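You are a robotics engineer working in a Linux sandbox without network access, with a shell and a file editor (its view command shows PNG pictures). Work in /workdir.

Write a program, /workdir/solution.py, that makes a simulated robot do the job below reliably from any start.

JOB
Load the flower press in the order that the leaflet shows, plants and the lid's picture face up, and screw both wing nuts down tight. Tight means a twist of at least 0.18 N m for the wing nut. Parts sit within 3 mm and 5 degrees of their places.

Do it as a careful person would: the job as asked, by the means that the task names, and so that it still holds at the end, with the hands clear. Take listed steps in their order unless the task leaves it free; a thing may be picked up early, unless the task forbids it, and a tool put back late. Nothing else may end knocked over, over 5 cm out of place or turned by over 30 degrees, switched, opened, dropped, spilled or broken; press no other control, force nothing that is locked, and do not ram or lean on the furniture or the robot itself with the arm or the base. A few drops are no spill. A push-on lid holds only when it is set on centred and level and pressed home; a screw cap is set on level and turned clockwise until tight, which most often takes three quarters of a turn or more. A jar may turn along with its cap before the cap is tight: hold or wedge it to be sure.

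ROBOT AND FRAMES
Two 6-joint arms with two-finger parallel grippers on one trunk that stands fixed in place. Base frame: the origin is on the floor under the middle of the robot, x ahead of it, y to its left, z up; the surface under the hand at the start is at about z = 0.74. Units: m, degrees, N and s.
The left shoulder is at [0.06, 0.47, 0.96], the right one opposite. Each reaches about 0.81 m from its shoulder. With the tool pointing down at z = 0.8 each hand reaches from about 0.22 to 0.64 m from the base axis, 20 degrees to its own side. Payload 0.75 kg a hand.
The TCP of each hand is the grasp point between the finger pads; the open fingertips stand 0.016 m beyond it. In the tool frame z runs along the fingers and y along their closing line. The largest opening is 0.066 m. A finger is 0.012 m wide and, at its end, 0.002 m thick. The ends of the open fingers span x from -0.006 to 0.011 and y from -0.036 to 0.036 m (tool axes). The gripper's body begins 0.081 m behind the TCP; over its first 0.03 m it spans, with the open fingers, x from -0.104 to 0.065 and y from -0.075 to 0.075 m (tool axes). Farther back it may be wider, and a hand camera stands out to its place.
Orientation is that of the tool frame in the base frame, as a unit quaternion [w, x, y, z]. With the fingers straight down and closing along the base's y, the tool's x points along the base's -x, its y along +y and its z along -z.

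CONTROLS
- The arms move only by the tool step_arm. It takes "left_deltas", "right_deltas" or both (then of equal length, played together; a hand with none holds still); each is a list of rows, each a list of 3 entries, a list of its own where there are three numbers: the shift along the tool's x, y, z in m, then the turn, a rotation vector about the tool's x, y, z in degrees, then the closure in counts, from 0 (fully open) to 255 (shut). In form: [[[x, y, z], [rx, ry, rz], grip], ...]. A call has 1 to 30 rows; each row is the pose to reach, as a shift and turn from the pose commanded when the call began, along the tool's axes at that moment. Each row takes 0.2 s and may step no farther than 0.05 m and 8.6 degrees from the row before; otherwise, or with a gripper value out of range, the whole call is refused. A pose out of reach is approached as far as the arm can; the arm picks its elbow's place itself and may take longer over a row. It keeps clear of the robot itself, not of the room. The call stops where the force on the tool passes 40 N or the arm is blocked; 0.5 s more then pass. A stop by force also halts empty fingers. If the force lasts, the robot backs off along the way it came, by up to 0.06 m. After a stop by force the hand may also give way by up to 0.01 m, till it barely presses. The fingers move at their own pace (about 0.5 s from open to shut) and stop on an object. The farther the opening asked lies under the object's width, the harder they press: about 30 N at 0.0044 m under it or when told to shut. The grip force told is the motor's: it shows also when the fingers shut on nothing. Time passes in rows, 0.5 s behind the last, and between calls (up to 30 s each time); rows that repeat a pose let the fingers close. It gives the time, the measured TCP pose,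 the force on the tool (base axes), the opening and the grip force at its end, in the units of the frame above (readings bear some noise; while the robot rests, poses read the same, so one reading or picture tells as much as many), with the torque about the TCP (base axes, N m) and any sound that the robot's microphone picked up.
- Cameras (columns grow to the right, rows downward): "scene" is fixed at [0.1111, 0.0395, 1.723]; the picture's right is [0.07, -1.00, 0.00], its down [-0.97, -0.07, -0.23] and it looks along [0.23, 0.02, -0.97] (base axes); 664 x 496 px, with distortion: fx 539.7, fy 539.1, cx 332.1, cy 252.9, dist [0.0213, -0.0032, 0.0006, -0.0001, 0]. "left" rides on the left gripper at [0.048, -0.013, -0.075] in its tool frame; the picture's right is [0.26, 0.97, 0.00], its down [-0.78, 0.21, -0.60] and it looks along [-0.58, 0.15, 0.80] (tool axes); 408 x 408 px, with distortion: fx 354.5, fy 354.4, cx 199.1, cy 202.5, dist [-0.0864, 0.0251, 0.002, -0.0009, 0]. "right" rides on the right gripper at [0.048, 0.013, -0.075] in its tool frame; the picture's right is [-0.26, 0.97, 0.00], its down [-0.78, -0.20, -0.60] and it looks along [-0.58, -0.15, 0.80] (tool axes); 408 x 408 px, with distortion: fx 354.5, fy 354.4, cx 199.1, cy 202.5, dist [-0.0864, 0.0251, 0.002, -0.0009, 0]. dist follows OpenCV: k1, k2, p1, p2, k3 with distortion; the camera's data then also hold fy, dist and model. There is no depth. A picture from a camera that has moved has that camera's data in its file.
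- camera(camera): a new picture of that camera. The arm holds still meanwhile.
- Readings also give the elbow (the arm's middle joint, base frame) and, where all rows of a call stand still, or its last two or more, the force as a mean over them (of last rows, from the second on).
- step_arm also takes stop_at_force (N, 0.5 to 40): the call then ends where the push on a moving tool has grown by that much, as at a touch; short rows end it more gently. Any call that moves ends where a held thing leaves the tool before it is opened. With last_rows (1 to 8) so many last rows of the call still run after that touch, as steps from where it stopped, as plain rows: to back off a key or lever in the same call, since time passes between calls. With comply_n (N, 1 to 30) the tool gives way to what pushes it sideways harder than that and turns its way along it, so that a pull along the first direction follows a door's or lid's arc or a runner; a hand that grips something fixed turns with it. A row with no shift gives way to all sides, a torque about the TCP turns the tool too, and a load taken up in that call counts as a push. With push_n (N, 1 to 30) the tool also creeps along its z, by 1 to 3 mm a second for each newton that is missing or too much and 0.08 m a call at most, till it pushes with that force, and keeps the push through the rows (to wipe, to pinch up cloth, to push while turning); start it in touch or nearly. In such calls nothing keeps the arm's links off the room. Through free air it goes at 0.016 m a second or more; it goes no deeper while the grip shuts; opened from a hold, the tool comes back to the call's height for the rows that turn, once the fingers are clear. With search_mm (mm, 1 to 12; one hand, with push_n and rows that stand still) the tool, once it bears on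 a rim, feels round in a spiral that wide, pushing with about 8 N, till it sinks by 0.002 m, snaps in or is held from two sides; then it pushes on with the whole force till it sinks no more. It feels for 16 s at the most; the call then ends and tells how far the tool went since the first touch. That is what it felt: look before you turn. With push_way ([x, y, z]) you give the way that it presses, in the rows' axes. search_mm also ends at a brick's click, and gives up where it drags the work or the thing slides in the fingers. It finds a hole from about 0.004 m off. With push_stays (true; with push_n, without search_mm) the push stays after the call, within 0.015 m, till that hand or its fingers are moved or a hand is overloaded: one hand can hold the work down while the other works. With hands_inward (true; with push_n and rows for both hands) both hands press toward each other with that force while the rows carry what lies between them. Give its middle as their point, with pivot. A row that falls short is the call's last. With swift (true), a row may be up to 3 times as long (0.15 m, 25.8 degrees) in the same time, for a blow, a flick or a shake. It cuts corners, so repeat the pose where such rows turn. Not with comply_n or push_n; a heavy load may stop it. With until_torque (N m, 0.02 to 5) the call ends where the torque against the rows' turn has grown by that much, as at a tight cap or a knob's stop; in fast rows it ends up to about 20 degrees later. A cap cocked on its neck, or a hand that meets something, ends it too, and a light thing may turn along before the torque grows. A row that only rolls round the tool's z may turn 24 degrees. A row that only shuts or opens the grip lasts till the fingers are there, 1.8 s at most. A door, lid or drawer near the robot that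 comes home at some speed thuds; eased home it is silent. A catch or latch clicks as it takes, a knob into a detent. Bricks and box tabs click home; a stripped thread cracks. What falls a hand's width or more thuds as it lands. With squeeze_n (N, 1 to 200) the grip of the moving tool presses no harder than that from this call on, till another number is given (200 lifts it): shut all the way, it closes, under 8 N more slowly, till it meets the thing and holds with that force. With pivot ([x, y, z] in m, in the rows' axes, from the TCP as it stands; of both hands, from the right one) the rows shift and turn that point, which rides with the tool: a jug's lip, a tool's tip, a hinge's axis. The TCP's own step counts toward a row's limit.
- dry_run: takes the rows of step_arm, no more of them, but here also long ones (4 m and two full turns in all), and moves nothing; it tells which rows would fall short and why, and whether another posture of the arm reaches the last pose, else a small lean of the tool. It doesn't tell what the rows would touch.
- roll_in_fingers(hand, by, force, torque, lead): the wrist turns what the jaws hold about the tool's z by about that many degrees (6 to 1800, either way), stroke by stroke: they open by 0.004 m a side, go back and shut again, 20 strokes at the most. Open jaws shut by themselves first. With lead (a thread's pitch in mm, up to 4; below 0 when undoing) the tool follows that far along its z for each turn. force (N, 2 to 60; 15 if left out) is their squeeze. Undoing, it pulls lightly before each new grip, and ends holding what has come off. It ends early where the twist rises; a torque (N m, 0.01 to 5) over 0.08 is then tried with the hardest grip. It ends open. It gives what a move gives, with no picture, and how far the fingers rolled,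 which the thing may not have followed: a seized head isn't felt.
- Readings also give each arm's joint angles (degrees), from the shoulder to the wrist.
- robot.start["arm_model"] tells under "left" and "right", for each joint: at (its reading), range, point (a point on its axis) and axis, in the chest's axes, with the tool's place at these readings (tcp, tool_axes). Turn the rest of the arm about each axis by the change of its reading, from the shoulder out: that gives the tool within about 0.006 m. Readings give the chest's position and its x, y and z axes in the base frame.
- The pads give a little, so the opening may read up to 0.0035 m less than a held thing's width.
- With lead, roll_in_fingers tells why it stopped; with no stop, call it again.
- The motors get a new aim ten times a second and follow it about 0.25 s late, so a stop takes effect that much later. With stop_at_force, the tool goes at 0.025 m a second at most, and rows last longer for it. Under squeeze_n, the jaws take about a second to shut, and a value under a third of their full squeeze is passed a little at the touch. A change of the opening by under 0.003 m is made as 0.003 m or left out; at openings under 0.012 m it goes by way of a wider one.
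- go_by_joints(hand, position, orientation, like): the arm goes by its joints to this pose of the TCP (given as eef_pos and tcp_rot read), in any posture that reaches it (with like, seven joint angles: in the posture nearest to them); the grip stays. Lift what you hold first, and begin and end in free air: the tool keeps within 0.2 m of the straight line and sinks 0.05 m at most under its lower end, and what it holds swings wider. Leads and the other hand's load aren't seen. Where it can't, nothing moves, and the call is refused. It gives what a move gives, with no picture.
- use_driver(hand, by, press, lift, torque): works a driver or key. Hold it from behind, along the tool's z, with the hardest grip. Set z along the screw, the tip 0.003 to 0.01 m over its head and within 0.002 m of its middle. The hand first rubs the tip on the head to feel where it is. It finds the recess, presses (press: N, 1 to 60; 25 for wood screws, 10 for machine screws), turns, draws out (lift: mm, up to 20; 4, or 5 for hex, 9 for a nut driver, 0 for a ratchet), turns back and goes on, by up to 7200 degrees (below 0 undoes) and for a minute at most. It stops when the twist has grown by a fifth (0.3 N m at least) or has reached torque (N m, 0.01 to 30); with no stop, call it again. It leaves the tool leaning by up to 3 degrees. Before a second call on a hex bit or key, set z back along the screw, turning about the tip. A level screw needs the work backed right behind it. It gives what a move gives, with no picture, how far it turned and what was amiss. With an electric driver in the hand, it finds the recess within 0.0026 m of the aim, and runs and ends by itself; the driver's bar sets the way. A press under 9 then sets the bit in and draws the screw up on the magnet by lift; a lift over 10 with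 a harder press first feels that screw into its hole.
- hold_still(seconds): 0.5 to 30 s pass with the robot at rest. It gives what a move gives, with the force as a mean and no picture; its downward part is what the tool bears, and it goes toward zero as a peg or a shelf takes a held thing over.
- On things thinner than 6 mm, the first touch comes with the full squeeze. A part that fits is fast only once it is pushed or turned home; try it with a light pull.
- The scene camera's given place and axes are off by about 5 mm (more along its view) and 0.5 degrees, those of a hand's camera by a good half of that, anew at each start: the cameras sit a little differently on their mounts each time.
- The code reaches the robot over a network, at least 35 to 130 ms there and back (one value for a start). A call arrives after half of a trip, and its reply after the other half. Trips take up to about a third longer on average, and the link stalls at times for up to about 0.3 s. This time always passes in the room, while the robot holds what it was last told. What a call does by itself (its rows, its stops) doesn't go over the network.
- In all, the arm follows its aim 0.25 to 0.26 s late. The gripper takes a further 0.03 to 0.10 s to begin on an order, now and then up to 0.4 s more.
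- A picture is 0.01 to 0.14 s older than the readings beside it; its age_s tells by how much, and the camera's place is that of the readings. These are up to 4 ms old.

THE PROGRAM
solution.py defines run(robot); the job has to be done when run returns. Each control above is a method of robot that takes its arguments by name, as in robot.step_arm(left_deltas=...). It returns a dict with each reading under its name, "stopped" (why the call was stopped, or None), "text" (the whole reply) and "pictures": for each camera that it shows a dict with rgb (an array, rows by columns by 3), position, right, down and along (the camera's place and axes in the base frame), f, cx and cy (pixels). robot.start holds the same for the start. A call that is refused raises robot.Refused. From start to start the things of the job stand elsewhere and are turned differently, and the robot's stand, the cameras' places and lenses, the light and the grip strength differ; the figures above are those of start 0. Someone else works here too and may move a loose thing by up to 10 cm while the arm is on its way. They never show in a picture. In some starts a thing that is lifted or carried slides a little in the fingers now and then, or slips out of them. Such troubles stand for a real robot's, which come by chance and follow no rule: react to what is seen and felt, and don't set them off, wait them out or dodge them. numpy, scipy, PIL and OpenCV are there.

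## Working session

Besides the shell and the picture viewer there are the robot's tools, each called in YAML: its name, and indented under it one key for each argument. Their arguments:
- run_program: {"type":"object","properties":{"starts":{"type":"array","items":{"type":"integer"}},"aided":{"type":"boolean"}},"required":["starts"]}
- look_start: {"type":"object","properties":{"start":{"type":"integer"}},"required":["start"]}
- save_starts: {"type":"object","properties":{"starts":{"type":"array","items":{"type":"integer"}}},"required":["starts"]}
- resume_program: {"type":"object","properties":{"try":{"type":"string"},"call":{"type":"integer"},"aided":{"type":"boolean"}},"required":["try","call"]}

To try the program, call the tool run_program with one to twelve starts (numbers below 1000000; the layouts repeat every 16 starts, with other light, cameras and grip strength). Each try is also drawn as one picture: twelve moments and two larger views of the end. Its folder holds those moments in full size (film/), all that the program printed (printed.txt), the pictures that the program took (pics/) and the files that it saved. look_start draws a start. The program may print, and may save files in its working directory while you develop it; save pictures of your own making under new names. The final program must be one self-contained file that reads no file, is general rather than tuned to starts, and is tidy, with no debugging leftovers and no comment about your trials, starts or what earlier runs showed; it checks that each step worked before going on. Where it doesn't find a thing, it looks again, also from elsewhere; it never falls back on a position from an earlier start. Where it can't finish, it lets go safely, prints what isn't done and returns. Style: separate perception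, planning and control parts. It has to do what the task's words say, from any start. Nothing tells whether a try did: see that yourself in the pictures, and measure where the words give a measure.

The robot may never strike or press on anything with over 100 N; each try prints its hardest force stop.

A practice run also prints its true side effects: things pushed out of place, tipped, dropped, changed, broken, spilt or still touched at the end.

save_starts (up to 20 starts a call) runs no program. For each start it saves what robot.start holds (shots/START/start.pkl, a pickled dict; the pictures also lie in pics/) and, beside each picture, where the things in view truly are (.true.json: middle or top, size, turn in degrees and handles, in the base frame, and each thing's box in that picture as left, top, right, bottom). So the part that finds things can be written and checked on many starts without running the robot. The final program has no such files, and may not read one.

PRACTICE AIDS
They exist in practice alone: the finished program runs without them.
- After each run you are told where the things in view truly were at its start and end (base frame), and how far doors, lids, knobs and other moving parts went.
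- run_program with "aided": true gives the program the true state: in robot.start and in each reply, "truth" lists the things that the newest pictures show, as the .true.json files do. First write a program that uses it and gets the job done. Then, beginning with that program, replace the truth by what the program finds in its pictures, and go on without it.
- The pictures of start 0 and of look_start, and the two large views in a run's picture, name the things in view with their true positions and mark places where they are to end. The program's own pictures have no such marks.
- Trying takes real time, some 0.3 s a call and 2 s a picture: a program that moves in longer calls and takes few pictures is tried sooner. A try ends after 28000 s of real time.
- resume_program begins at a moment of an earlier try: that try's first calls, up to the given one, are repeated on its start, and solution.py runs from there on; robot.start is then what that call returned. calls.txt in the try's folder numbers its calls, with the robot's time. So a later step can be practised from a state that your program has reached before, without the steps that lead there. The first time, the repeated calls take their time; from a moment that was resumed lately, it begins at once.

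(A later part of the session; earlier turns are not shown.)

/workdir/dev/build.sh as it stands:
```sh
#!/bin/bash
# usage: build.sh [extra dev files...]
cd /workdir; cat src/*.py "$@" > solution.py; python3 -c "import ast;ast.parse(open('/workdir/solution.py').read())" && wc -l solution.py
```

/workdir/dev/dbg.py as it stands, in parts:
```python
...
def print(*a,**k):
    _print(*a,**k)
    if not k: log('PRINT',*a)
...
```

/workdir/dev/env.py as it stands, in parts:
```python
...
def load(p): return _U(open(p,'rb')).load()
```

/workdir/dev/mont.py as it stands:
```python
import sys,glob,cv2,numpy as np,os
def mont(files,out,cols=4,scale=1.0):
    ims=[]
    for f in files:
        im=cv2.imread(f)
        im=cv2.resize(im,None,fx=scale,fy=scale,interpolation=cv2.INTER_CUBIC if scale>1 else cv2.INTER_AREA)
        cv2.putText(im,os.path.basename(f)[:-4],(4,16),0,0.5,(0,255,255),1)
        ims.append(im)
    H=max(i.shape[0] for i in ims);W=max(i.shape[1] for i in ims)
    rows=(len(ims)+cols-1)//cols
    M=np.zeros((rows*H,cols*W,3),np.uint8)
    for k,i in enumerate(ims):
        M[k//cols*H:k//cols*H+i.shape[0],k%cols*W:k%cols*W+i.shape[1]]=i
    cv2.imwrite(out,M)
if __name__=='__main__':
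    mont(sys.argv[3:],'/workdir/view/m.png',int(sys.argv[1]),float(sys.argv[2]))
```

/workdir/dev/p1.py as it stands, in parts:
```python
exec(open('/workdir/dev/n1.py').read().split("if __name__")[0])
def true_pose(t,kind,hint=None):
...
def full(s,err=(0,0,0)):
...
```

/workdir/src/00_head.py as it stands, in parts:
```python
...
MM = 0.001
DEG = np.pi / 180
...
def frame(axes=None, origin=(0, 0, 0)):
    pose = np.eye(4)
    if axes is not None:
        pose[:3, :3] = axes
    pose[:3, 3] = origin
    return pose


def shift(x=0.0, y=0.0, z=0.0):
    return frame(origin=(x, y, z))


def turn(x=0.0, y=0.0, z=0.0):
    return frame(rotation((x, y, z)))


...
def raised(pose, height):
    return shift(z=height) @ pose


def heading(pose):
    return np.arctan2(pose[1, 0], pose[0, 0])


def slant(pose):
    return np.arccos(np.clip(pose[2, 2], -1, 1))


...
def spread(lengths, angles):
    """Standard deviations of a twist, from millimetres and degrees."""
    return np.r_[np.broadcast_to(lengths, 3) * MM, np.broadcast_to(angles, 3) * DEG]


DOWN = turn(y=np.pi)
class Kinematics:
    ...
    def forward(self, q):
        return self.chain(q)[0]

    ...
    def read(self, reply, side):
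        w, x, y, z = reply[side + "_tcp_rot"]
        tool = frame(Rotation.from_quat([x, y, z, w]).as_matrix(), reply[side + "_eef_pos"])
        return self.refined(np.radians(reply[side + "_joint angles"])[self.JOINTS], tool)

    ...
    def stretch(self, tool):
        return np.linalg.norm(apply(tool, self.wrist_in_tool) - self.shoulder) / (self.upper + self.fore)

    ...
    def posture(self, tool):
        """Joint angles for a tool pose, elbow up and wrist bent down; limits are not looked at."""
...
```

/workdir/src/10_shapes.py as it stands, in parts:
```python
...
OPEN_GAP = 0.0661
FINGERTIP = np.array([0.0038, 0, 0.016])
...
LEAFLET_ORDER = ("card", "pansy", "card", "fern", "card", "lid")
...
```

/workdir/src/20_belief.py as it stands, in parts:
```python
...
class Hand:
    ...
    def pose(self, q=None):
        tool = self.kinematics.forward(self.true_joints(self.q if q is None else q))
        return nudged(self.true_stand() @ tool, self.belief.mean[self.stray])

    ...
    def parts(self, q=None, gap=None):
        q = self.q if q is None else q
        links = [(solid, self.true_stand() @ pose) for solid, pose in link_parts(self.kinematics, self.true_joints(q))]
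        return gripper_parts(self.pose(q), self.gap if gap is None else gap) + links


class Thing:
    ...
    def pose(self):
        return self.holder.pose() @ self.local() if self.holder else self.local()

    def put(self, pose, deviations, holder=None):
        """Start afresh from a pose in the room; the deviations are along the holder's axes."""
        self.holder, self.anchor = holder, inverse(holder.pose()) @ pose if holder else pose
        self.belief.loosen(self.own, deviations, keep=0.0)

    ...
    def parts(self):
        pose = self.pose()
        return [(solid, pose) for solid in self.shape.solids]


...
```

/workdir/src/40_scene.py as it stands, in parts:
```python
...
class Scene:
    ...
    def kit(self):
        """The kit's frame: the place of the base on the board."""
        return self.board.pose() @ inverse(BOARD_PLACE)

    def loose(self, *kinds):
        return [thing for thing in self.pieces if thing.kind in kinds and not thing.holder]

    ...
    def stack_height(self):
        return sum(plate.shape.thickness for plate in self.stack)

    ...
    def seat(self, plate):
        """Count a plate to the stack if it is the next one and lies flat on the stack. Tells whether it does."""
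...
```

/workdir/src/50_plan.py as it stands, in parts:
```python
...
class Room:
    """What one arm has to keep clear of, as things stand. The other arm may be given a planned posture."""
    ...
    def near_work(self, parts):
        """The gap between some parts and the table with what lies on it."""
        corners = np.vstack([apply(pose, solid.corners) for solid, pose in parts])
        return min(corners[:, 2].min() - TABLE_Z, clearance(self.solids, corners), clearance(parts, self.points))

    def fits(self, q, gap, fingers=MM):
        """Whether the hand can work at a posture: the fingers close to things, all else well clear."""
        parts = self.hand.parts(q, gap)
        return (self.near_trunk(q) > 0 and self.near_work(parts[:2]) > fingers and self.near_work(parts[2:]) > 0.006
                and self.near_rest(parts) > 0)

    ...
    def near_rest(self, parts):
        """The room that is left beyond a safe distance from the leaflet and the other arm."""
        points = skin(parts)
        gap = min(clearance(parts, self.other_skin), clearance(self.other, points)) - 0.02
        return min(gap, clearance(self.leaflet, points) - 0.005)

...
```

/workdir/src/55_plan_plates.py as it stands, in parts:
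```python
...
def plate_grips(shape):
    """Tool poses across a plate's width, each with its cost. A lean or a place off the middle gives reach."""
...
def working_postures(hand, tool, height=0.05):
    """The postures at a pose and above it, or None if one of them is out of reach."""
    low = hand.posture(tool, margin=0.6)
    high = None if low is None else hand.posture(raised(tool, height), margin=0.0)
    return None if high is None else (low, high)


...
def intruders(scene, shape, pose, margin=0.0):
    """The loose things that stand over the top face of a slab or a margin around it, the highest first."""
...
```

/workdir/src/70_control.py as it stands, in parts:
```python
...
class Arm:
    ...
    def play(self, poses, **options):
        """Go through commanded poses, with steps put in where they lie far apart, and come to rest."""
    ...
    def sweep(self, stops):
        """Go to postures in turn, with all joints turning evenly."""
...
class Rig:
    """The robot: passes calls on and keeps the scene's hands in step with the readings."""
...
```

```bash
cd /workdir; cat > dev/p2.py <<'E'
exec(open('/workdir/dev/p1.py').read().split("if __name__")[0].replace("n1.py').read().split(\"","n1.py').read().split(\"if __name__\")[0])#") if 0 else open('/workdir/dev/p1.py').read().rsplit("if __name__",1)[0])
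for s,kind,side in ((4,'card','left'),(1,'lid','left'),(1,'lid','right'),(2,'lid','right')):
    sc=full(s);P=max(sc.loose(kind),key=lambda p:p.pose()[0,3]);
    for k in LEAFLET_ORDER[:4 if kind=='card' else 5]:
        p=min(sc.loose(k),key=lambda p:p.pose()[0,3]);p.put(sc.kit()@shift(z=sc.stack_height()+p.shape.thickness),spread(1,1));sc.seat(p)
    hand=sc.hands[side];room=Room(sc,side,ignore=[P],other_arm=False);print(s,kind,side,P.pose()[:3,3],heading(P.pose())/DEG)
    sg=-1 if side=='left' else 1
    for ht in (0,np.pi):
      print('half',ht)
      for lean in (16,24,32,40,48,56):
        row='%3d '%lean
        for off in (15,30,45,60,75):
            best=None
            for l in (lean,-lean):
                tool=P.pose()@shift(sg*off*MM,0,.0058*abs(np.sin(l*DEG))-.008)@turn(y=l*DEG)@turn(z=ht)@DOWN@frame(origin=-FINGERTIP)
                st=hand.kinematics.stretch(tool)
                if best is None or st<best[0]: best=(st,tool)
            st,tool=best
            if st>.998: row+='| far                    ';continue
            q=hand.kinematics.posture(tool);parts=hand.parts(q,OPEN_GAP)
            row+='| e%3.0f %s%s f%3.0f p%4.0f L%4.0f '%(q[2]/DEG,'+' if hand.posture(tool,.6) is not None else '-','+' if hand.posture(raised(tool,.05)) is not None else '-',room.near_work(parts[:2])/MM,room.near_work(parts[2:])/MM,room.near_rest(parts)/MM)
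        print(row)
print(sc.hands['left'].kinematics.big_zero/DEG,sc.hands['left'].kinematics.limits/DEG)
E
python3 dev/p2.py
```

```text
4 card left [0.64 0.17 0.76] -87.99999999998403
half 0
 16 | far                    | far                    | far                    | far                    | e 27 -- f  5 p  63 L  19 
 24 | far                    | far                    | e 27 -- f  5 p  51 L  18 | e 32 -+ f  5 p  53 L  18 | e 36 -+ f  5 p  57 L  19 
 32 | e 25 -- f  5 p  34 L  17 | e 31 -+ f  5 p  39 L  18 | e 35 -+ f  5 p  44 L  18 | e 39 -+ f  5 p  44 L  18 | e 41 -+ f  5 p  50 L  19 
 40 | e 33 -+ f  5 p  28 L  17 | e 37 -+ f  5 p  31 L  17 | e 40 -+ f  5 p  31 L  18 | e 42 -+ f  5 p  37 L  18 | e 44 -+ f  5 p  37 L  19 
 48 | e 37 -+ f  5 p  16 L  17 | e 40 -+ f  5 p  16 L  17 | e 42 -+ f  5 p  22 L  18 | e 44 -+ f  5 p  22 L  18 | e 46 -+ f  5 p  22 L  19 
 56 | e 38 -+ f  5 p   2 L  13 | e 41 -+ f  5 p   8 L  17 | e 43 -+ f  5 p   8 L  18 | e 44 -+ f  5 p   8 L  18 | e 46 -+ f  5 p   8 L  19 
half 3.141592653589793
 16 | far                    | far                    | far                    | e 24 -- f  5 p  66 L  18 | e 30 -+ f  5 p  70 L  19 
 24 | far                    | e 22 -- f  5 p  52 L  17 | e 29 -+ f  5 p  58 L  18 | e 34 -+ f  5 p  58 L  18 | e 38 -+ f  5 p  58 L  19 
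 32 | e 27 -- f  5 p  37 L  17 | e 33 -+ f  5 p  39 L  17 | e 37 -+ f  5 p  39 L  18 | e 40 -+ f  5 p  39 L  18 | e 42 -+ f  5 p  39 L  19 
 40 | e 34 -+ f  5 p  20 L  17 | e 38 -+ f  5 p  20 L  17 | e 41 -+ f  5 p  20 L  18 | e 43 -+ f  5 p  20 L  18 | e 45 -+ f  5 p  20 L  19 
 48 | e 37 -+ f  5 p   0 L  13 | e 40 -+ f  5 p   0 L  17 | e 42 -+ f  5 p   0 L  18 | e 44 -+ f  5 p   0 L  18 | e 46 -+ f  5 p   0 L  19 
 56 | e 38 -- f  5 p -19 L  13 | e 41 -+ f  5 p -19 L  17 | e 43 -+ f  5 p -19 L  18 | e 44 -+ f  5 p -19 L  18 | e 45 -+ f  5 p -19 L  19 
1 lid left [0.59 0.04 0.77] -90.99999999998454
half 0
 16 | far                    | far                    | far                    | far                    | far                    
 24 | far                    | far                    | far                    | e 19 -- f 13 p  29 L  20 | e 30 -+ f 13 p  29 L  20 
 32 | far                    | far                    | e 28 -- f 13 p  25 L  20 | e 35 -+ f 13 p  25 L  20 | e 40 ++ f 13 p  25 L  20 
 40 | e 24 -- f 13 p  20 L  21 | e 32 -+ f 13 p  20 L  21 | e 38 -+ f 13 p  21 L  20 | e 43 -+ f 13 p  21 L  20 | e 46 ++ f 13 p  21 L  20 
 48 | e 34 -+ f 12 p  20 L  17 | e 39 -+ f 13 p  20 L  16 | e 43 -+ f 13 p  18 L  16 | e 47 -+ f 13 p  14 L  16 | e 50 ++ f 13 p  13 L  16 
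 56 | e 39 -+ f  9 p  10 L   9 | e 43 -+ f  9 p  10 L   9 | e 46 -+ f 10 p  10 L   9 | e 49 -+ f 10 p   3 L   9 | e 52 -+ f 10 p   2 L   8 
half 3.141592653589793
 16 | far                    | far                    | far                    | far                    | far                    
 24 | far                    | far                    | far                    | e 26 -- f 13 p  35 L  20 | e 33 -+ f 13 p  35 L  20 
 32 | far                    | e 22 -- f 13 p  25 L  21 | e 32 -+ f 13 p  25 L  20 | e 37 -+ f 13 p  24 L  20 | e 42 ++ f 13 p  24 L  20 
 40 | e 28 -- f 13 p  13 L  21 | e 35 -+ f 13 p  10 L  20 | e 40 -+ f 13 p  10 L  20 | e 44 -+ f 13 p  11 L  20 | e 47 ++ f 13 p  11 L  20 
 48 | e 36 -+ f 12 p   2 L  13 | e 40 -+ f 12 p  -3 L  13 | e 44 -+ f 13 p  -3 L  13 | e 48 -+ f 13 p  -2 L  13 | e 51 ++ f 13 p  -3 L  13 
 56 | e 39 -+ f  9 p -14 L   6 | e 43 -+ f 10 p -14 L   5 | e 47 -+ f 10 p -14 L   5 | e 50 -+ f 10 p -15 L   5 | e 52 -+ f 11 p -15 L   5 
1 lid right [0.59 0.04 0.77] -90.99999999998454
half 0
 16 | far                    | far                    | far                    | far                    | far                    
 24 | far                    | far                    | far                    | far                    | far                    
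 32 | far                    | far                    | far                    | far                    | far                    
 40 | far                    | far                    | far                    | far                    | e 22 -- f 13 p  28 L  22 
 48 | far                    | far                    | far                    | e 25 -- f 13 p   8 L  22 | e 33 -- f 13 p   8 L  22 
 56 | far                    | far                    | e 23 -- f 13 p -11 L  22 | e 32 -- f 13 p -11 L  22 | e 38 -+ f 13 p -11 L  22 
half 3.141592653589793
 16 | far                    | far                    | far                    | far                    | far                    
 24 | far                    | far                    | far                    | far                    | far                    
 32 | far                    | far                    | far                    | far                    | far                    
 40 | far                    | far                    | far                    | far                    | far                    
 48 | far                    | far                    | far                    | e 20 -- f 13 p  30 L  22 | e 31 -- f 13 p  30 L  22 
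 56 | far                    | far                    | e 20 -- f 13 p  16 L  22 | e 31 -- f 13 p  16 L  22 | e 37 -+ f 13 p  16 L  22 
2 lid right [ 0.59 -0.06  0.77] -90.99999999998454
half 0
 16 | far                    | far                    | far                    | e 26 -- f 13 p  78 L  22 | e 34 -+ f 13 p  77 L  22 
 24 | far                    | e 25 -- f 13 p  60 L  22 | e 34 -+ f 13 p  63 L  22 | e 40 ++ f 13 p  66 L  22 | e 44 ++ f 13 p  66 L  22 
 32 | e 31 -+ f 13 p  41 L  21 | e 38 -+ f 13 p  47 L  22 | e 43 ++ f 13 p  47 L  22 | e 47 ++ f 13 p  47 L  22 | e 51 ++ f 13 p  47 L  22 
 40 | e 41 -+ f 13 p  28 L  21 | e 45 ++ f 13 p  28 L  22 | e 49 ++ f 13 p  28 L  22 | e 52 ++ f 13 p  28 L  22 | e 55 ++ f 13 p  28 L  22 
 48 | e 46 -+ f 13 p   8 L  16 | e 50 ++ f 13 p   8 L  22 | e 53 ++ f 13 p   8 L  22 | e 56 ++ f 13 p   8 L  22 | e 58 ++ f 13 p   8 L  22 
 56 | e 49 -+ f 13 p -11 L  16 | e 52 -+ f 13 p -11 L  22 | e 55 ++ f 13 p -11 L  22 | e 57 ++ f 13 p -11 L  22 | e 59 ++ f 13 p -11 L  22 
half 3.141592653589793
 16 | far                    | far                    | far                    | e 19 -- f 13 p  67 L  22 | e 31 -- f 13 p  68 L  22 
 24 | far                    | far                    | e 30 -+ f 13 p  60 L  22 | e 37 -+ f 13 p  60 L  22 | e 42 ++ f 13 p  65 L  22 
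 32 | e 28 -- f 13 p  52 L  21 | e 35 -+ f 13 p  52 L  22 | e 41 ++ f 13 p  52 L  22 | e 46 ++ f 13 p  52 L  22 | e 49 ++ f 13 p  55 L  22 
 40 | e 39 -+ f 13 p  39 L  21 | e 44 ++ f 13 p  39 L  22 | e 48 ++ f 13 p  39 L  22 | e 51 ++ f 13 p  44 L  22 | e 54 ++ f 13 p  45 L  22 
 48 | e 45 -+ f 13 p  24 L  20 | e 49 ++ f 13 p  24 L  21 | e 52 ++ f 13 p  30 L  22 | e 55 ++ f 13 p  30 L  22 | e 57 ++ f 13 p  30 L  22 
 56 | e 48 -+ f 13 p  10 L  12 | e 51 -+ f 13 p  16 L  20 | e 54 ++ f 13 p  16 L  22 | e 57 ++ f 13 p  16 L  22 | e 59 ++ f 13 p  16 L  22 
[ -0.01 -11.23  11.23] [[-172. -101.    5. -172. -102. -172.]
 [ 172.   67.  175.  172.  123.  172.]]
```

```bash
cd /workdir; sed -i "s/row+='| e%3.0f %s%s f%3.0f p%4.0f L%4.0f '%(q\[2\]\/DEG,/row+='| s%4.1f e%3.0f %s%s f%3.0f p%4.0f L%4.0f '%(q[1]\/DEG,q[2]\/DEG,/; s/,(1,'lid','right'),(2,'lid','right'))/)/" dev/p2.py; python3 dev/p2.py | cut -c1-170
cat > dev/x1.py <<'E'


def run(robot):
    rig=Rig(robot);arm=rig.arms['left'];K=arm.kinematics
    q0=np.radians([25,60,46,31.5,66,-71.5]);arm.sweep([q0]);arm.sweep([q0])
    for s,e,p in ((64,38,70),(66,34,70),(67,32,70),(68,30,70),(69,28,70),(69.7,27,70),(70.5,25,70),(71.5,23,70),(68,20,70),(68,16,70),(60,46,66)):
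        q=np.radians([15,s,e,31.5,p,-71.5]);P=K.forward(q)
        try: arm.play([P]);t=''
        except Trouble as x: t=[l for l in rig.reply['text'].split('\n') if 'reach' in l or 'stop' in l]
        print(s,e,P[2,3].round(3),(arm.hand.q/DEG).round(1),t)
E
dev/build.sh dev/x1.py
```

```text
4 card left [0.64 0.17 0.76] -87.99999999998403
half 0
 16 | far                    | far                    | far                    | far                    | s70.7 e 27 -- f  5 p  63 L  19 
 24 | far                    | far                    | s71.9 e 27 -- f  5 p  51 L  18 | s69.2 e 32 -+ f  5 p  53 L  18 | s67.2 e 36 -+ f  5 p  57 L  19 
 32 | s74.1 e 25 -- f  5 p  34 L  17 | s71.1 e 31 -+ f  5 p  39 L  18 | s68.9 e 35 -+ f  5 p  44 L  18 | s67.3 e 39 -+ f  5 p  44 L  18 | s65.9 e 41 -+ f  5 p  50 L  19 
 40 | s71.6 e 33 -+ f  5 p  28 L  17 | s69.8 e 37 -+ f  5 p  31 L  17 | s68.3 e 40 -+ f  5 p  31 L  18 | s67.1 e 42 -+ f  5 p  37 L  18 | s66.1 e 44 -+ f  5 p  37 L  19 
 48 | s71.6 e 37 -+ f  5 p  16 L  17 | s70.3 e 40 -+ f  5 p  16 L  17 | s69.1 e 42 -+ f  5 p  22 L  18 | s68.2 e 44 -+ f  5 p  22 L  18 | s67.4 e 46 -+ f  5 p  22 L  19 
 56 | s73.2 e 38 -+ f  5 p   2 L  13 | s72.0 e 41 -+ f  5 p   8 L  17 | s71.1 e 43 -+ f  5 p   8 L  18 | s70.4 e 44 -+ f  5 p   8 L  18 | s69.7 e 46 -+ f  5 p   8 L  19 
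half 3.141592653589793
 16 | far                    | far                    | far                    | s72.7 e 24 -- f  5 p  66 L  18 | s69.5 e 30 -+ f  5 p  70 L  19 
 24 | far                    | s74.3 e 22 -- f  5 p  52 L  17 | s70.8 e 29 -+ f  5 p  58 L  18 | s68.5 e 34 -+ f  5 p  58 L  18 | s66.7 e 38 -+ f  5 p  58 L  19 
 32 | s73.1 e 27 -- f  5 p  37 L  17 | s70.6 e 33 -+ f  5 p  39 L  17 | s68.7 e 37 -+ f  5 p  39 L  18 | s67.1 e 40 -+ f  5 p  39 L  18 | s65.9 e 42 -+ f  5 p  39 L  19 
 40 | s71.5 e 34 -+ f  5 p  20 L  17 | s69.8 e 38 -+ f  5 p  20 L  17 | s68.4 e 41 -+ f  5 p  20 L  18 | s67.3 e 43 -+ f  5 p  20 L  18 | s66.4 e 45 -+ f  5 p  20 L  19 
 48 | s71.9 e 37 -+ f  5 p   0 L  13 | s70.6 e 40 -+ f  5 p   0 L  17 | s69.6 e 42 -+ f  5 p   0 L  18 | s68.7 e 44 -+ f  5 p   0 L  18 | s68.0 e 46 -+ f  5 p   0 L  19 
 56 | s73.8 e 38 -- f  5 p -19 L  13 | s72.7 e 41 -+ f  5 p -19 L  17 | s71.8 e 43 -+ f  5 p -19 L  18 | s71.1 e 44 -+ f  5 p -19 L  18 | s70.5 e 45 -+ f  5 p -19 L  19 
1 lid left [0.59 0.04 0.77] -90.99999999998454
half 0
 16 | far                    | far                    | far                    | far                    | far                    
 24 | far                    | far                    | far                    | s74.8 e 19 -- f 13 p  29 L  20 | s69.4 e 30 -+ f 13 p  29 L  20 
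 32 | far                    | far                    | s71.6 e 28 -- f 13 p  25 L  20 | s68.2 e 35 -+ f 13 p  25 L  20 | s65.7 e 40 ++ f 13 p  25 L  20 
 40 | s75.3 e 24 -- f 13 p  20 L  21 | s71.2 e 32 -+ f 13 p  20 L  21 | s68.4 e 38 -+ f 13 p  21 L  20 | s66.2 e 43 -+ f 13 p  21 L  20 | s64.4 e 46 ++ f 13 p  21 L  20 
 48 | s72.3 e 34 -+ f 12 p  20 L  17 | s69.7 e 39 -+ f 13 p  20 L  16 | s67.7 e 43 -+ f 13 p  18 L  16 | s66.0 e 47 -+ f 13 p  14 L  16 | s64.5 e 50 ++ f 13 p  13 L  16 
 56 | s72.3 e 39 -+ f  9 p  10 L   9 | s70.3 e 43 -+ f  9 p  10 L   9 | s68.6 e 46 -+ f 10 p  10 L   9 | s67.2 e 49 -+ f 10 p   3 L   9 | s65.9 e 52 -+ f 10 p   2 L   8 
half 3.141592653589793
 16 | far                    | far                    | far                    | far                    | far                    
 24 | far                    | far                    | far                    | s72.0 e 26 -- f 13 p  35 L  20 | s68.1 e 33 -+ f 13 p  35 L  20 
 32 | far                    | s74.9 e 22 -- f 13 p  25 L  21 | s70.4 e 32 -+ f 13 p  25 L  20 | s67.4 e 37 -+ f 13 p  24 L  20 | s65.2 e 42 ++ f 13 p  24 L  20 
 40 | s74.0 e 28 -- f 13 p  13 L  21 | s70.5 e 35 -+ f 13 p  10 L  20 | s68.0 e 40 -+ f 13 p  10 L  20 | s66.0 e 44 -+ f 13 p  11 L  20 | s64.3 e 47 ++ f 13 p  11 L  20 
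 48 | s72.1 e 36 -+ f 12 p   2 L  13 | s69.7 e 40 -+ f 12 p  -3 L  13 | s67.8 e 44 -+ f 13 p  -3 L  13 | s66.2 e 48 -+ f 13 p  -2 L  13 | s64.8 e 51 ++ f 13 p  -3 L  13 
 56 | s72.6 e 39 -+ f  9 p -14 L   6 | s70.7 e 43 -+ f 10 p -14 L   5 | s69.0 e 47 -+ f 10 p -14 L   5 | s67.7 e 50 -+ f 10 p -15 L   5 | s66.5 e 52 -+ f 11 p -15 L   5 
[ -0.   -11.22  11.22] [[-172. -101.    5. -172. -102. -172.]
 [ 172.   67.  175.  172.  123.  172.]]
2470 solution.py
```

run_program:
  starts: [2]
  aided: true

```text
start 2: the program ran to its end; ended at 20 s after 14 calls; force stops 0; side effects: none; picture: runs/039_start2/film.png
truly, at the start (base frame, m): flower press base middle [0.505, 0.055, 0.769], turned -90.0 degrees; corrugated card middle [0.33, 0.17, 0.757], turned -89.0 degrees; pansy blotter middle [0.33, -0.06, 0.756], turned -91.0 degrees; corrugated card middle [0.418, 0.17, 0.757], turned -91.0 degrees; fern blotter middle [0.418, -0.06, 0.756], turned -89.0 degrees; corrugated card middle [0.59, 0.17, 0.757], turned -89.0 degrees; flower press lid middle [0.59, -0.06, 0.761], turned -91.0 degrees; wing nut middle [0.421, 0.308, 0.747], turned 55.0 degrees; wing nut middle [0.478, -0.185, 0.747], turned -142.0 degrees; flower press board middle [0.455, 0.055, 0.747], turned -90.0 degrees
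truly, at the end (base frame, m): flower press base middle [0.505, 0.055, 0.769], turned -90.0 degrees; corrugated card middle [0.33, 0.17, 0.757], turned -89.0 degrees; pansy blotter middle [0.33, -0.06, 0.756], turned -91.0 degrees; corrugated card middle [0.418, 0.17, 0.757], turned -91.0 degrees; fern blotter middle [0.418, -0.06, 0.756], turned -89.0 degrees; corrugated card middle [0.59, 0.17, 0.757], turned -89.0 degrees; flower press lid middle [0.59, -0.06, 0.761], turned -91.0 degrees; wing nut middle [0.421, 0.308, 0.747], turned 55.0 degrees; wing nut middle [0.478, -0.185, 0.747], turned -142.0 degrees; flower press leaflet middle [0.763, 0.044, 0.873], turned -90.0 degrees; flower press board middle [0.455, 0.055, 0.747], turned -90.0 degrees; giraffe leaflet middle [0.954, 0.279, 0.873], turned -90.0 degrees
64 38 0.805 [ 15.3  64.2  38.   32.   70.4 -71.5] 
66 34 0.806 [ 15.3  66.1  33.7  32.   70.8 -71.1] 
67 32 0.807 [ 15.2  67.4  31.3  32.2  70.7 -71.1] 
68 30 0.807 [ 15.2  68.8  28.5  32.3  70.8 -70.9] 
69 28 0.808 [ 15.2  69.8  26.4  32.2  71.4 -71. ] 
69.7 27 0.806 [ 15.3  69.9  26.3  32.4  71.1 -71. ] 
70.5 25 0.809 [ 15.6  70.8  24.6  32.1  71.4 -70.8] 
71.5 23 0.81 [ 15.7  70.7  25.3  32.7  70.3 -71.3] 
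68 20 0.87 [ 15.3  70.8  16.1  31.8  71.9 -70.3] 
68 16 0.897 [ 15.3  70.   15.4  31.8  70.3 -70.8] 
60 46 0.804 [ 15.2  61.8  45.3  32.1  66.2 -71.6]
```

```bash
cd /workdir; grep -v " pic " runs/033_start8/log.txt | cut -c1-330 | sed -n '1,5p;22,42p'; cat > dev/p3.py <<'E'
exec(open('/workdir/dev/env.py').read())
sc,*_=load('/workdir/runs/033_start8/s0081.pkl')
for p in sc.pieces: print(p.kind,p.pose()[:3,3]*1000,round(heading(p.pose())/DEG),round(slant(p.pose())/DEG),p.pose()[:3,2],[t.kind for t in intruders(sc,p.shape,p.pose())] if p.kind!='nut' else '')
lid=sc.loose('lid')[0]
for side,hand in sc.hands.items():
    room=Room(sc,side,ignore=[lid],other_arm=False);n=0;ok=0
    for c,t in plate_grips(lid.shape):
        w=working_postures(hand,lid.pose()@t)
        if w:
            n+=1
            if room.fits(w[0],OPEN_GAP) and room.fits(w[1],OPEN_GAP): ok+=1
    print(side,n,ok)
E
python3 dev/p3.py; python3 dev/mont.py 3 1 runs/033_start8/v00{05,07,09,13,15,17}*.jpg 2>&1 | tail -1; ls runs/033_start8/v00[012]*
```

```text
   0    0  SURVEY
  24   67    FIND_PRESS 
  24   67    -> True
  24   67  => base@[507 118 758] t0 card@[592 233 759] t0 card@[420 232 759] t0 card@[332 232 759] t0 pansy@[332   1 766] t8 fern@[420  31 770] t8 lid@[ 379 -106  762] t9 nut@[468 258 756] t112 nut@[ 523 -130  746] t84
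  24   67    vs card[5 6 0] y1 t0/0 card[5 4 0] y1 t0/0 card[5 3 0] y0 t0/0 pansy[7 3 0] y0 t8/8 fern[ 6 35  4] y0 t8/9 lid[7 3 0] y0 t9/9 nut[4 5 0] y1 t112/118 nut[8 5 0] y2 t84/96
  73  180    miss [ 0.1 -0.7  5.1  0.1 -0.4  5. ]
  76  183      vs card[0 1 0] y1 t0/0 base[0 1 0] y0 t0/0
  76  183    miss [ 0.5 -0.5 -2.7  0.5 -0.  -2.9]
  81  191      vs card[0 1 0] y1 t0/0 base[0 1 0] y0 t0/0
  81  191    SEAT card@[506 117 762] t0
  81  191    -> True
  81  191  PUT_ASIDE lid@[ 380 -106  759] t13
  81  191  PUT_ASIDE pansy@[332   2 766] t9
  81  191  PUT_ASIDE fern@[420  29 770] t9
  81  191  PUT_ASIDE pansy@[332   2 766] t9
  81  191  PUT_ASIDE lid@[ 380 -106  759] t13
  81  191  PRINT Trying again, as the pansy is out of reach
  81  191  RECOVER
  87  204  SURVEY
 112  278    FIND_PRESS 
 112  278    -> True
 112  278  => base@[506 118 758] t0 pansy@[332   2 766] t8 card@[592 233 759] t0 card@[332 233 759] t0 fern@[420  31 770] t9 lid@[ 380 -105  762] t9 nut@[468 259 757] t112 nut@[ 523 -129  745] t83
 112  278    vs pansy[ 1 -1  0] y0 t8/8 card[-1  2  0] y1 t0/0 card[-1 -1  0] y0 t0/0 fern[ 0 29  4] y0 t9/9 lid[ 2 -1  0] y0 t9/9 nut[-2  1  0] y0 t112/118 nut[2 1 0] y-0 t83/96
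 112  278  PUT_ASIDE lid@[ 380 -105  762] t9
 112  278  PUT_ASIDE pansy@[332   2 766] t8
 112  278  PUT_ASIDE fern@[420  31 770] t9
card [591.66 233.32 758.69] -88 0 [ 0. -0.  1.] []
card [506.42 116.75 762.08] -89 0 [ 0. -0.  1.] []
card [331.51 232.66 758.64] -89 0 [0. 0. 1.] []
pansy [332.09   1.67 765.89] -91 9 [-0.   -0.15  0.99] ['lid']
fern [419.65  29.01 770.28] 91 9 [-0.   -0.15  0.99] ['lid']
lid [ 379.79 -106.06  758.8 ] -151 13 [ 0.04 -0.22  0.98] []
nut [467.61 259.08 757.91] 79 114 [ 0.89 -0.19 -0.41] 
nut [ 522.53 -129.73  748.38] -145 96 [-0.55  0.83 -0.1 ] 
left 0 0
right 179 127

runs/033_start8/v0005_scene.jpg
runs/033_start8/v0008_left.jpg
runs/033_start8/v0010_left.jpg
runs/033_start8/v0013_left.jpg
runs/033_start8/v0018_right.jpg
runs/033_start8/v0020_right.jpg
runs/033_start8/v0022_right.jpg
runs/033_start8/v0028_left.jpg
runs/033_start8/v0029_scene.jpg
```

```bash
cd /workdir; python3 dev/mont.py 3 0.8 runs/033_start8/v00{10,18,20}*.jpg 2>&1 | tail -1
```

```text
(no output)
```

View /workdir/view/m.png

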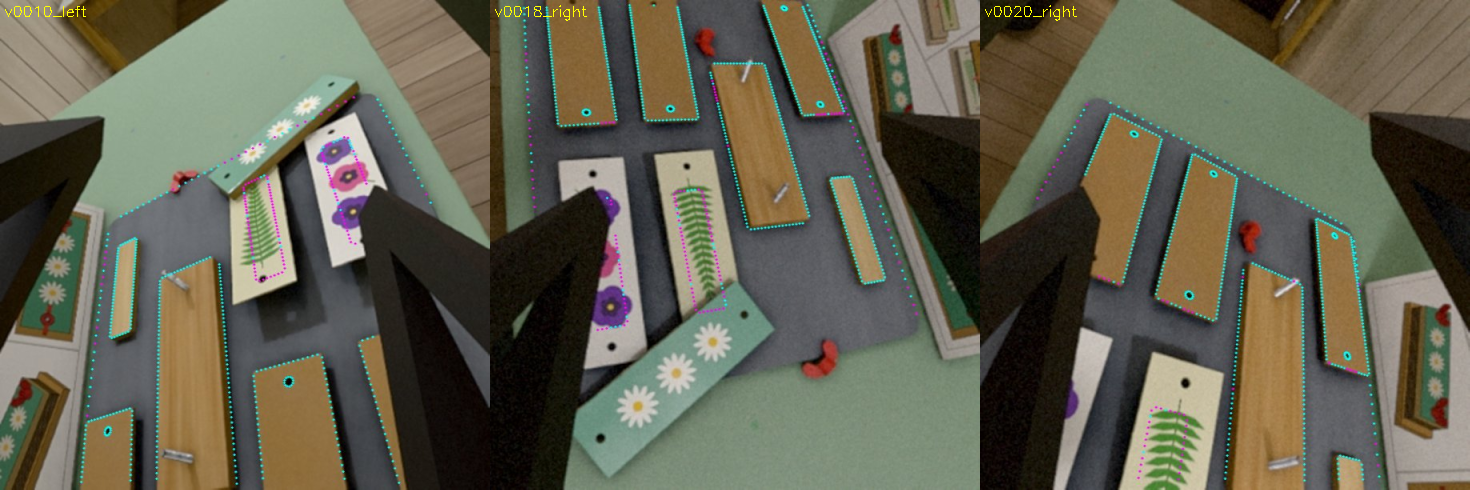

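```bash
cd /workdir; grep -n "LOAD" runs/033_start2/log.txt | cut -c1-150; awk '/LOAD.*lid/{f=1} f' runs/033_start2/log.txt | cut -c1-170 | grep -v "pic cand" | head -70
```

```text
23:  24   74  LOAD grip(left w56 lean16 x-15 c1.8)->[514  52 762] t0 lean16 card@[426 166 759] t0
52:  62  160  LOAD grip(left w56 lean16 x-15 c1.9)->[513  52 764] t0 lean16 pansy@[339 -64 757] t0
81: 102  228  LOAD grip(left w56 lean16 x-15 c2.0)->[513  52 768] t0 lean16 card@[338 166 759] t0
157: 202  389  LOAD grip(left w56 lean24 x-15 c2.2)->[508  56 770] t0 lean24 fern@[427 -64 757] t0
186: 242  462  LOAD grip(left w56 lean16 x-15 c2.0)->[508  56 774] t0 lean16 card@[597 167 759] t0
215: 276  520  LOAD grip(right w56 lean40 x30 c5.2)->[508  56 786] t0 lean40 lid@[599 -63 767] t0
261: 350  686  LOAD grip(right w56 lean40 x45 c6.2)->[508  56 786] t0 lean40 lid@[600 -63 767] t0
 276  520  LOAD grip(right w56 lean40 x30 c5.2)->[508  56 786] t0 lean40 lid@[599 -63 767] t0
 276  520    TAKE lid@[599 -63 767] t0 grip(right w56 lean40 x30 c5.2)->[508  56 786] t0 lean40
 283  542      pic right 0.93 241 | base 50/50 lid 82/83
 283  542      pic scene 0.93 786 | base 71/71 lid 138/142 nut 87/101 nut 69/94
 283  542        vs lid[1 1 0] y0 t0/0
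 285  544      pic right 0.90 216 | base 39/39 lid 85/103
 285  544        vs lid[1 1 0] y0 t0/0
 288  548      pic right 0.81 192 | base 31/31 lid 82/123
 290  549      pic right 0.80 163 | lid 75/110
 292  551      pic right 0.70 100 | base 27/27 lid 70/112
 292  551        vs lid[2 1 0] y1 t1/0
 292  551    HOLD_OVER_BOLTS lid@[599 -63 808] t1 grip(right w56 lean40 x30 c5.2)->[508  56 786] t0 lean40 [-0.  0. 46.] 
 296  562      pic left 0.95 443 | base 72/72 lid 86/99 nut 15/24
 296  562      pic right 0.61 99 | lid 48/112 nut 16/16
 296  562        vs base[0 1 0] y-0 t0/0 lid[1 1 0] y0 t1/1
 302  570      pic left 0.92 438 | base 72/72 lid 79/99 nut 18/29
 302  570      pic right 0.68 112 | lid 64/111 nut 17/22
 302  570        vs lid[0 1 0] y0 t0/0
 302  570      miss [ 0.2 -0.5  5.1  0.2  0.   4.2]
 316  601      pic left 0.89 424 | base 72/72 lid 71/100 nut 16/25
 316  601      pic right 0.75 125 | lid 68/110 nut 22/22
 316  601        vs lid[ 1  1 -1] y-0 t1/0
 316  601      miss [0.1 0.4 4.6 0.1 0.1 3.1]
 316  601    miss [0.1 0.4 4.6 0.1 0.1 3.1]
 319  603    pic left 0.90 410 | base 72/72 lid 63/98 nut 16/24
 319  603    pic right 0.90 35 | nut 18/20
 319  603    _SEARCH lid@[510  56 806] t5 [509.4  56.4 803.8] 
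 319  603    -> False
 319  603      vs lid[2 1 2] y1 t5/1 base[0 1 0] y-0 t0/0
 319  603    !! the lid is not where it was
 319  603  PRINT Trying again, as the lid is not where it was
 319  603  RECOVER
 328  621  SURVEY
 332  634    pic scene 0.85 674 | base 71/71 nut 87/101 nut 67/94
 335  644    pic left 0.86 503 | base 70/70 nut 97/105
 337  647    pic left 0.84 459 | base 70/70 nut 75/99
 339  650    pic left 0.79 266 | base 69/69
 344  668    pic right 0.85 427 | base 70/70 nut 105/106
 346  674    pic right 0.99 437 | base 59/59 nut 85/85
 348  678    pic right 0.81 346 | base 69/69 nut 83/86
 350  686    FIND_PRESS 
 350  686    -> True
 350  686  => base@[508  56 758] t0 lid@[600 -63 767] t0 nut@[418 309 749] t96 nut@[ 494 -196  747] t88
 350  686    vs lid[1 1 0] y0 t0/0 nut[-3 -1  1] y5 t96/96 nut[1 0 0] y2 t88/96
 350  686  LOAD grip(right w56 lean40 x45 c6.2)->[508  56 786] t0 lean40 lid@[600 -63 767] t0
 350  686    TAKE lid@[600 -63 767] t0 grip(right w56 lean40 x45 c6.2)->[508  56 786] t0 lean40
 355  709      pic right 0.91 260 | base 57/58 lid 96/96
 355  709      pic scene 0.94 790 | base 71/71 lid 138/142 nut 88/101 nut 72/97
 355  709        vs lid[1 1 0] y0 t0/0
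 357  712      pic right 0.87 228 | base 40/41 lid 94/122
 357  712        vs lid[1 1 0] y-0 t0/0
 363  717      pic right 0.87 226 | base 35/35 lid 105/139
 365  719      pic right 0.87 201 | base 18/18 lid 101/127
 367  721      pic right 0.80 131 | base 34/34 lid 94/127
 367  721        vs lid[ 1  1 -1] y0 t0/1
 367  721    HOLD_OVER_BOLTS lid@[600 -64 804] t0 grip(right w56 lean40 x45 c6.2)->[508  56 786] t0 lean40 [ 0.  0. 46.] 
 372  735      pic left 0.90 405 | base 69/69 lid 106/118 nut 62/93
 372  735      pic right 0.60 107 | lid 56/127
 372  735        vs base[0 1 0] y-0 t0/0 lid[0 1 0] y1 t1/1
 384  760      pic left 0.86 372 | lid 97/119 nut 57/94
 384  760      pic right 0.64 118 | lid 61/127 nut 22/22
 384  760        vs lid[0 0 0] y-0 t0/0
 384  760      miss [ 0.2  0.1  3.2  0.2 -0.   3.5]
 384  760    miss [ 0.2  0.1  3.2  0.2 -0.   3.5]
 387  763    pic left 0.86 431 | base 69/69 lid 93/119 nut 49/93
 387  763    pic right 0.66 120 | lid 65/127 nut 20/20
 387  763      vs lid[0 0 0] y1 t0/0 base[0 1 0] y0 t0/0
 387  763    miss [-1.1  3.3  0.4 -1.1  1.7 -0.2]
 388  765    HOLD_OVER_BOLTS lid@[508  56 803] t0 grip(right w56 lean40 x45 c6.2)->[508  56 786] t0 lean40 [ 0.  -0.9 46. ] 
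 390  765      pic left 0.87 429 | base 69/69 lid 92/119 nut 46/81
```

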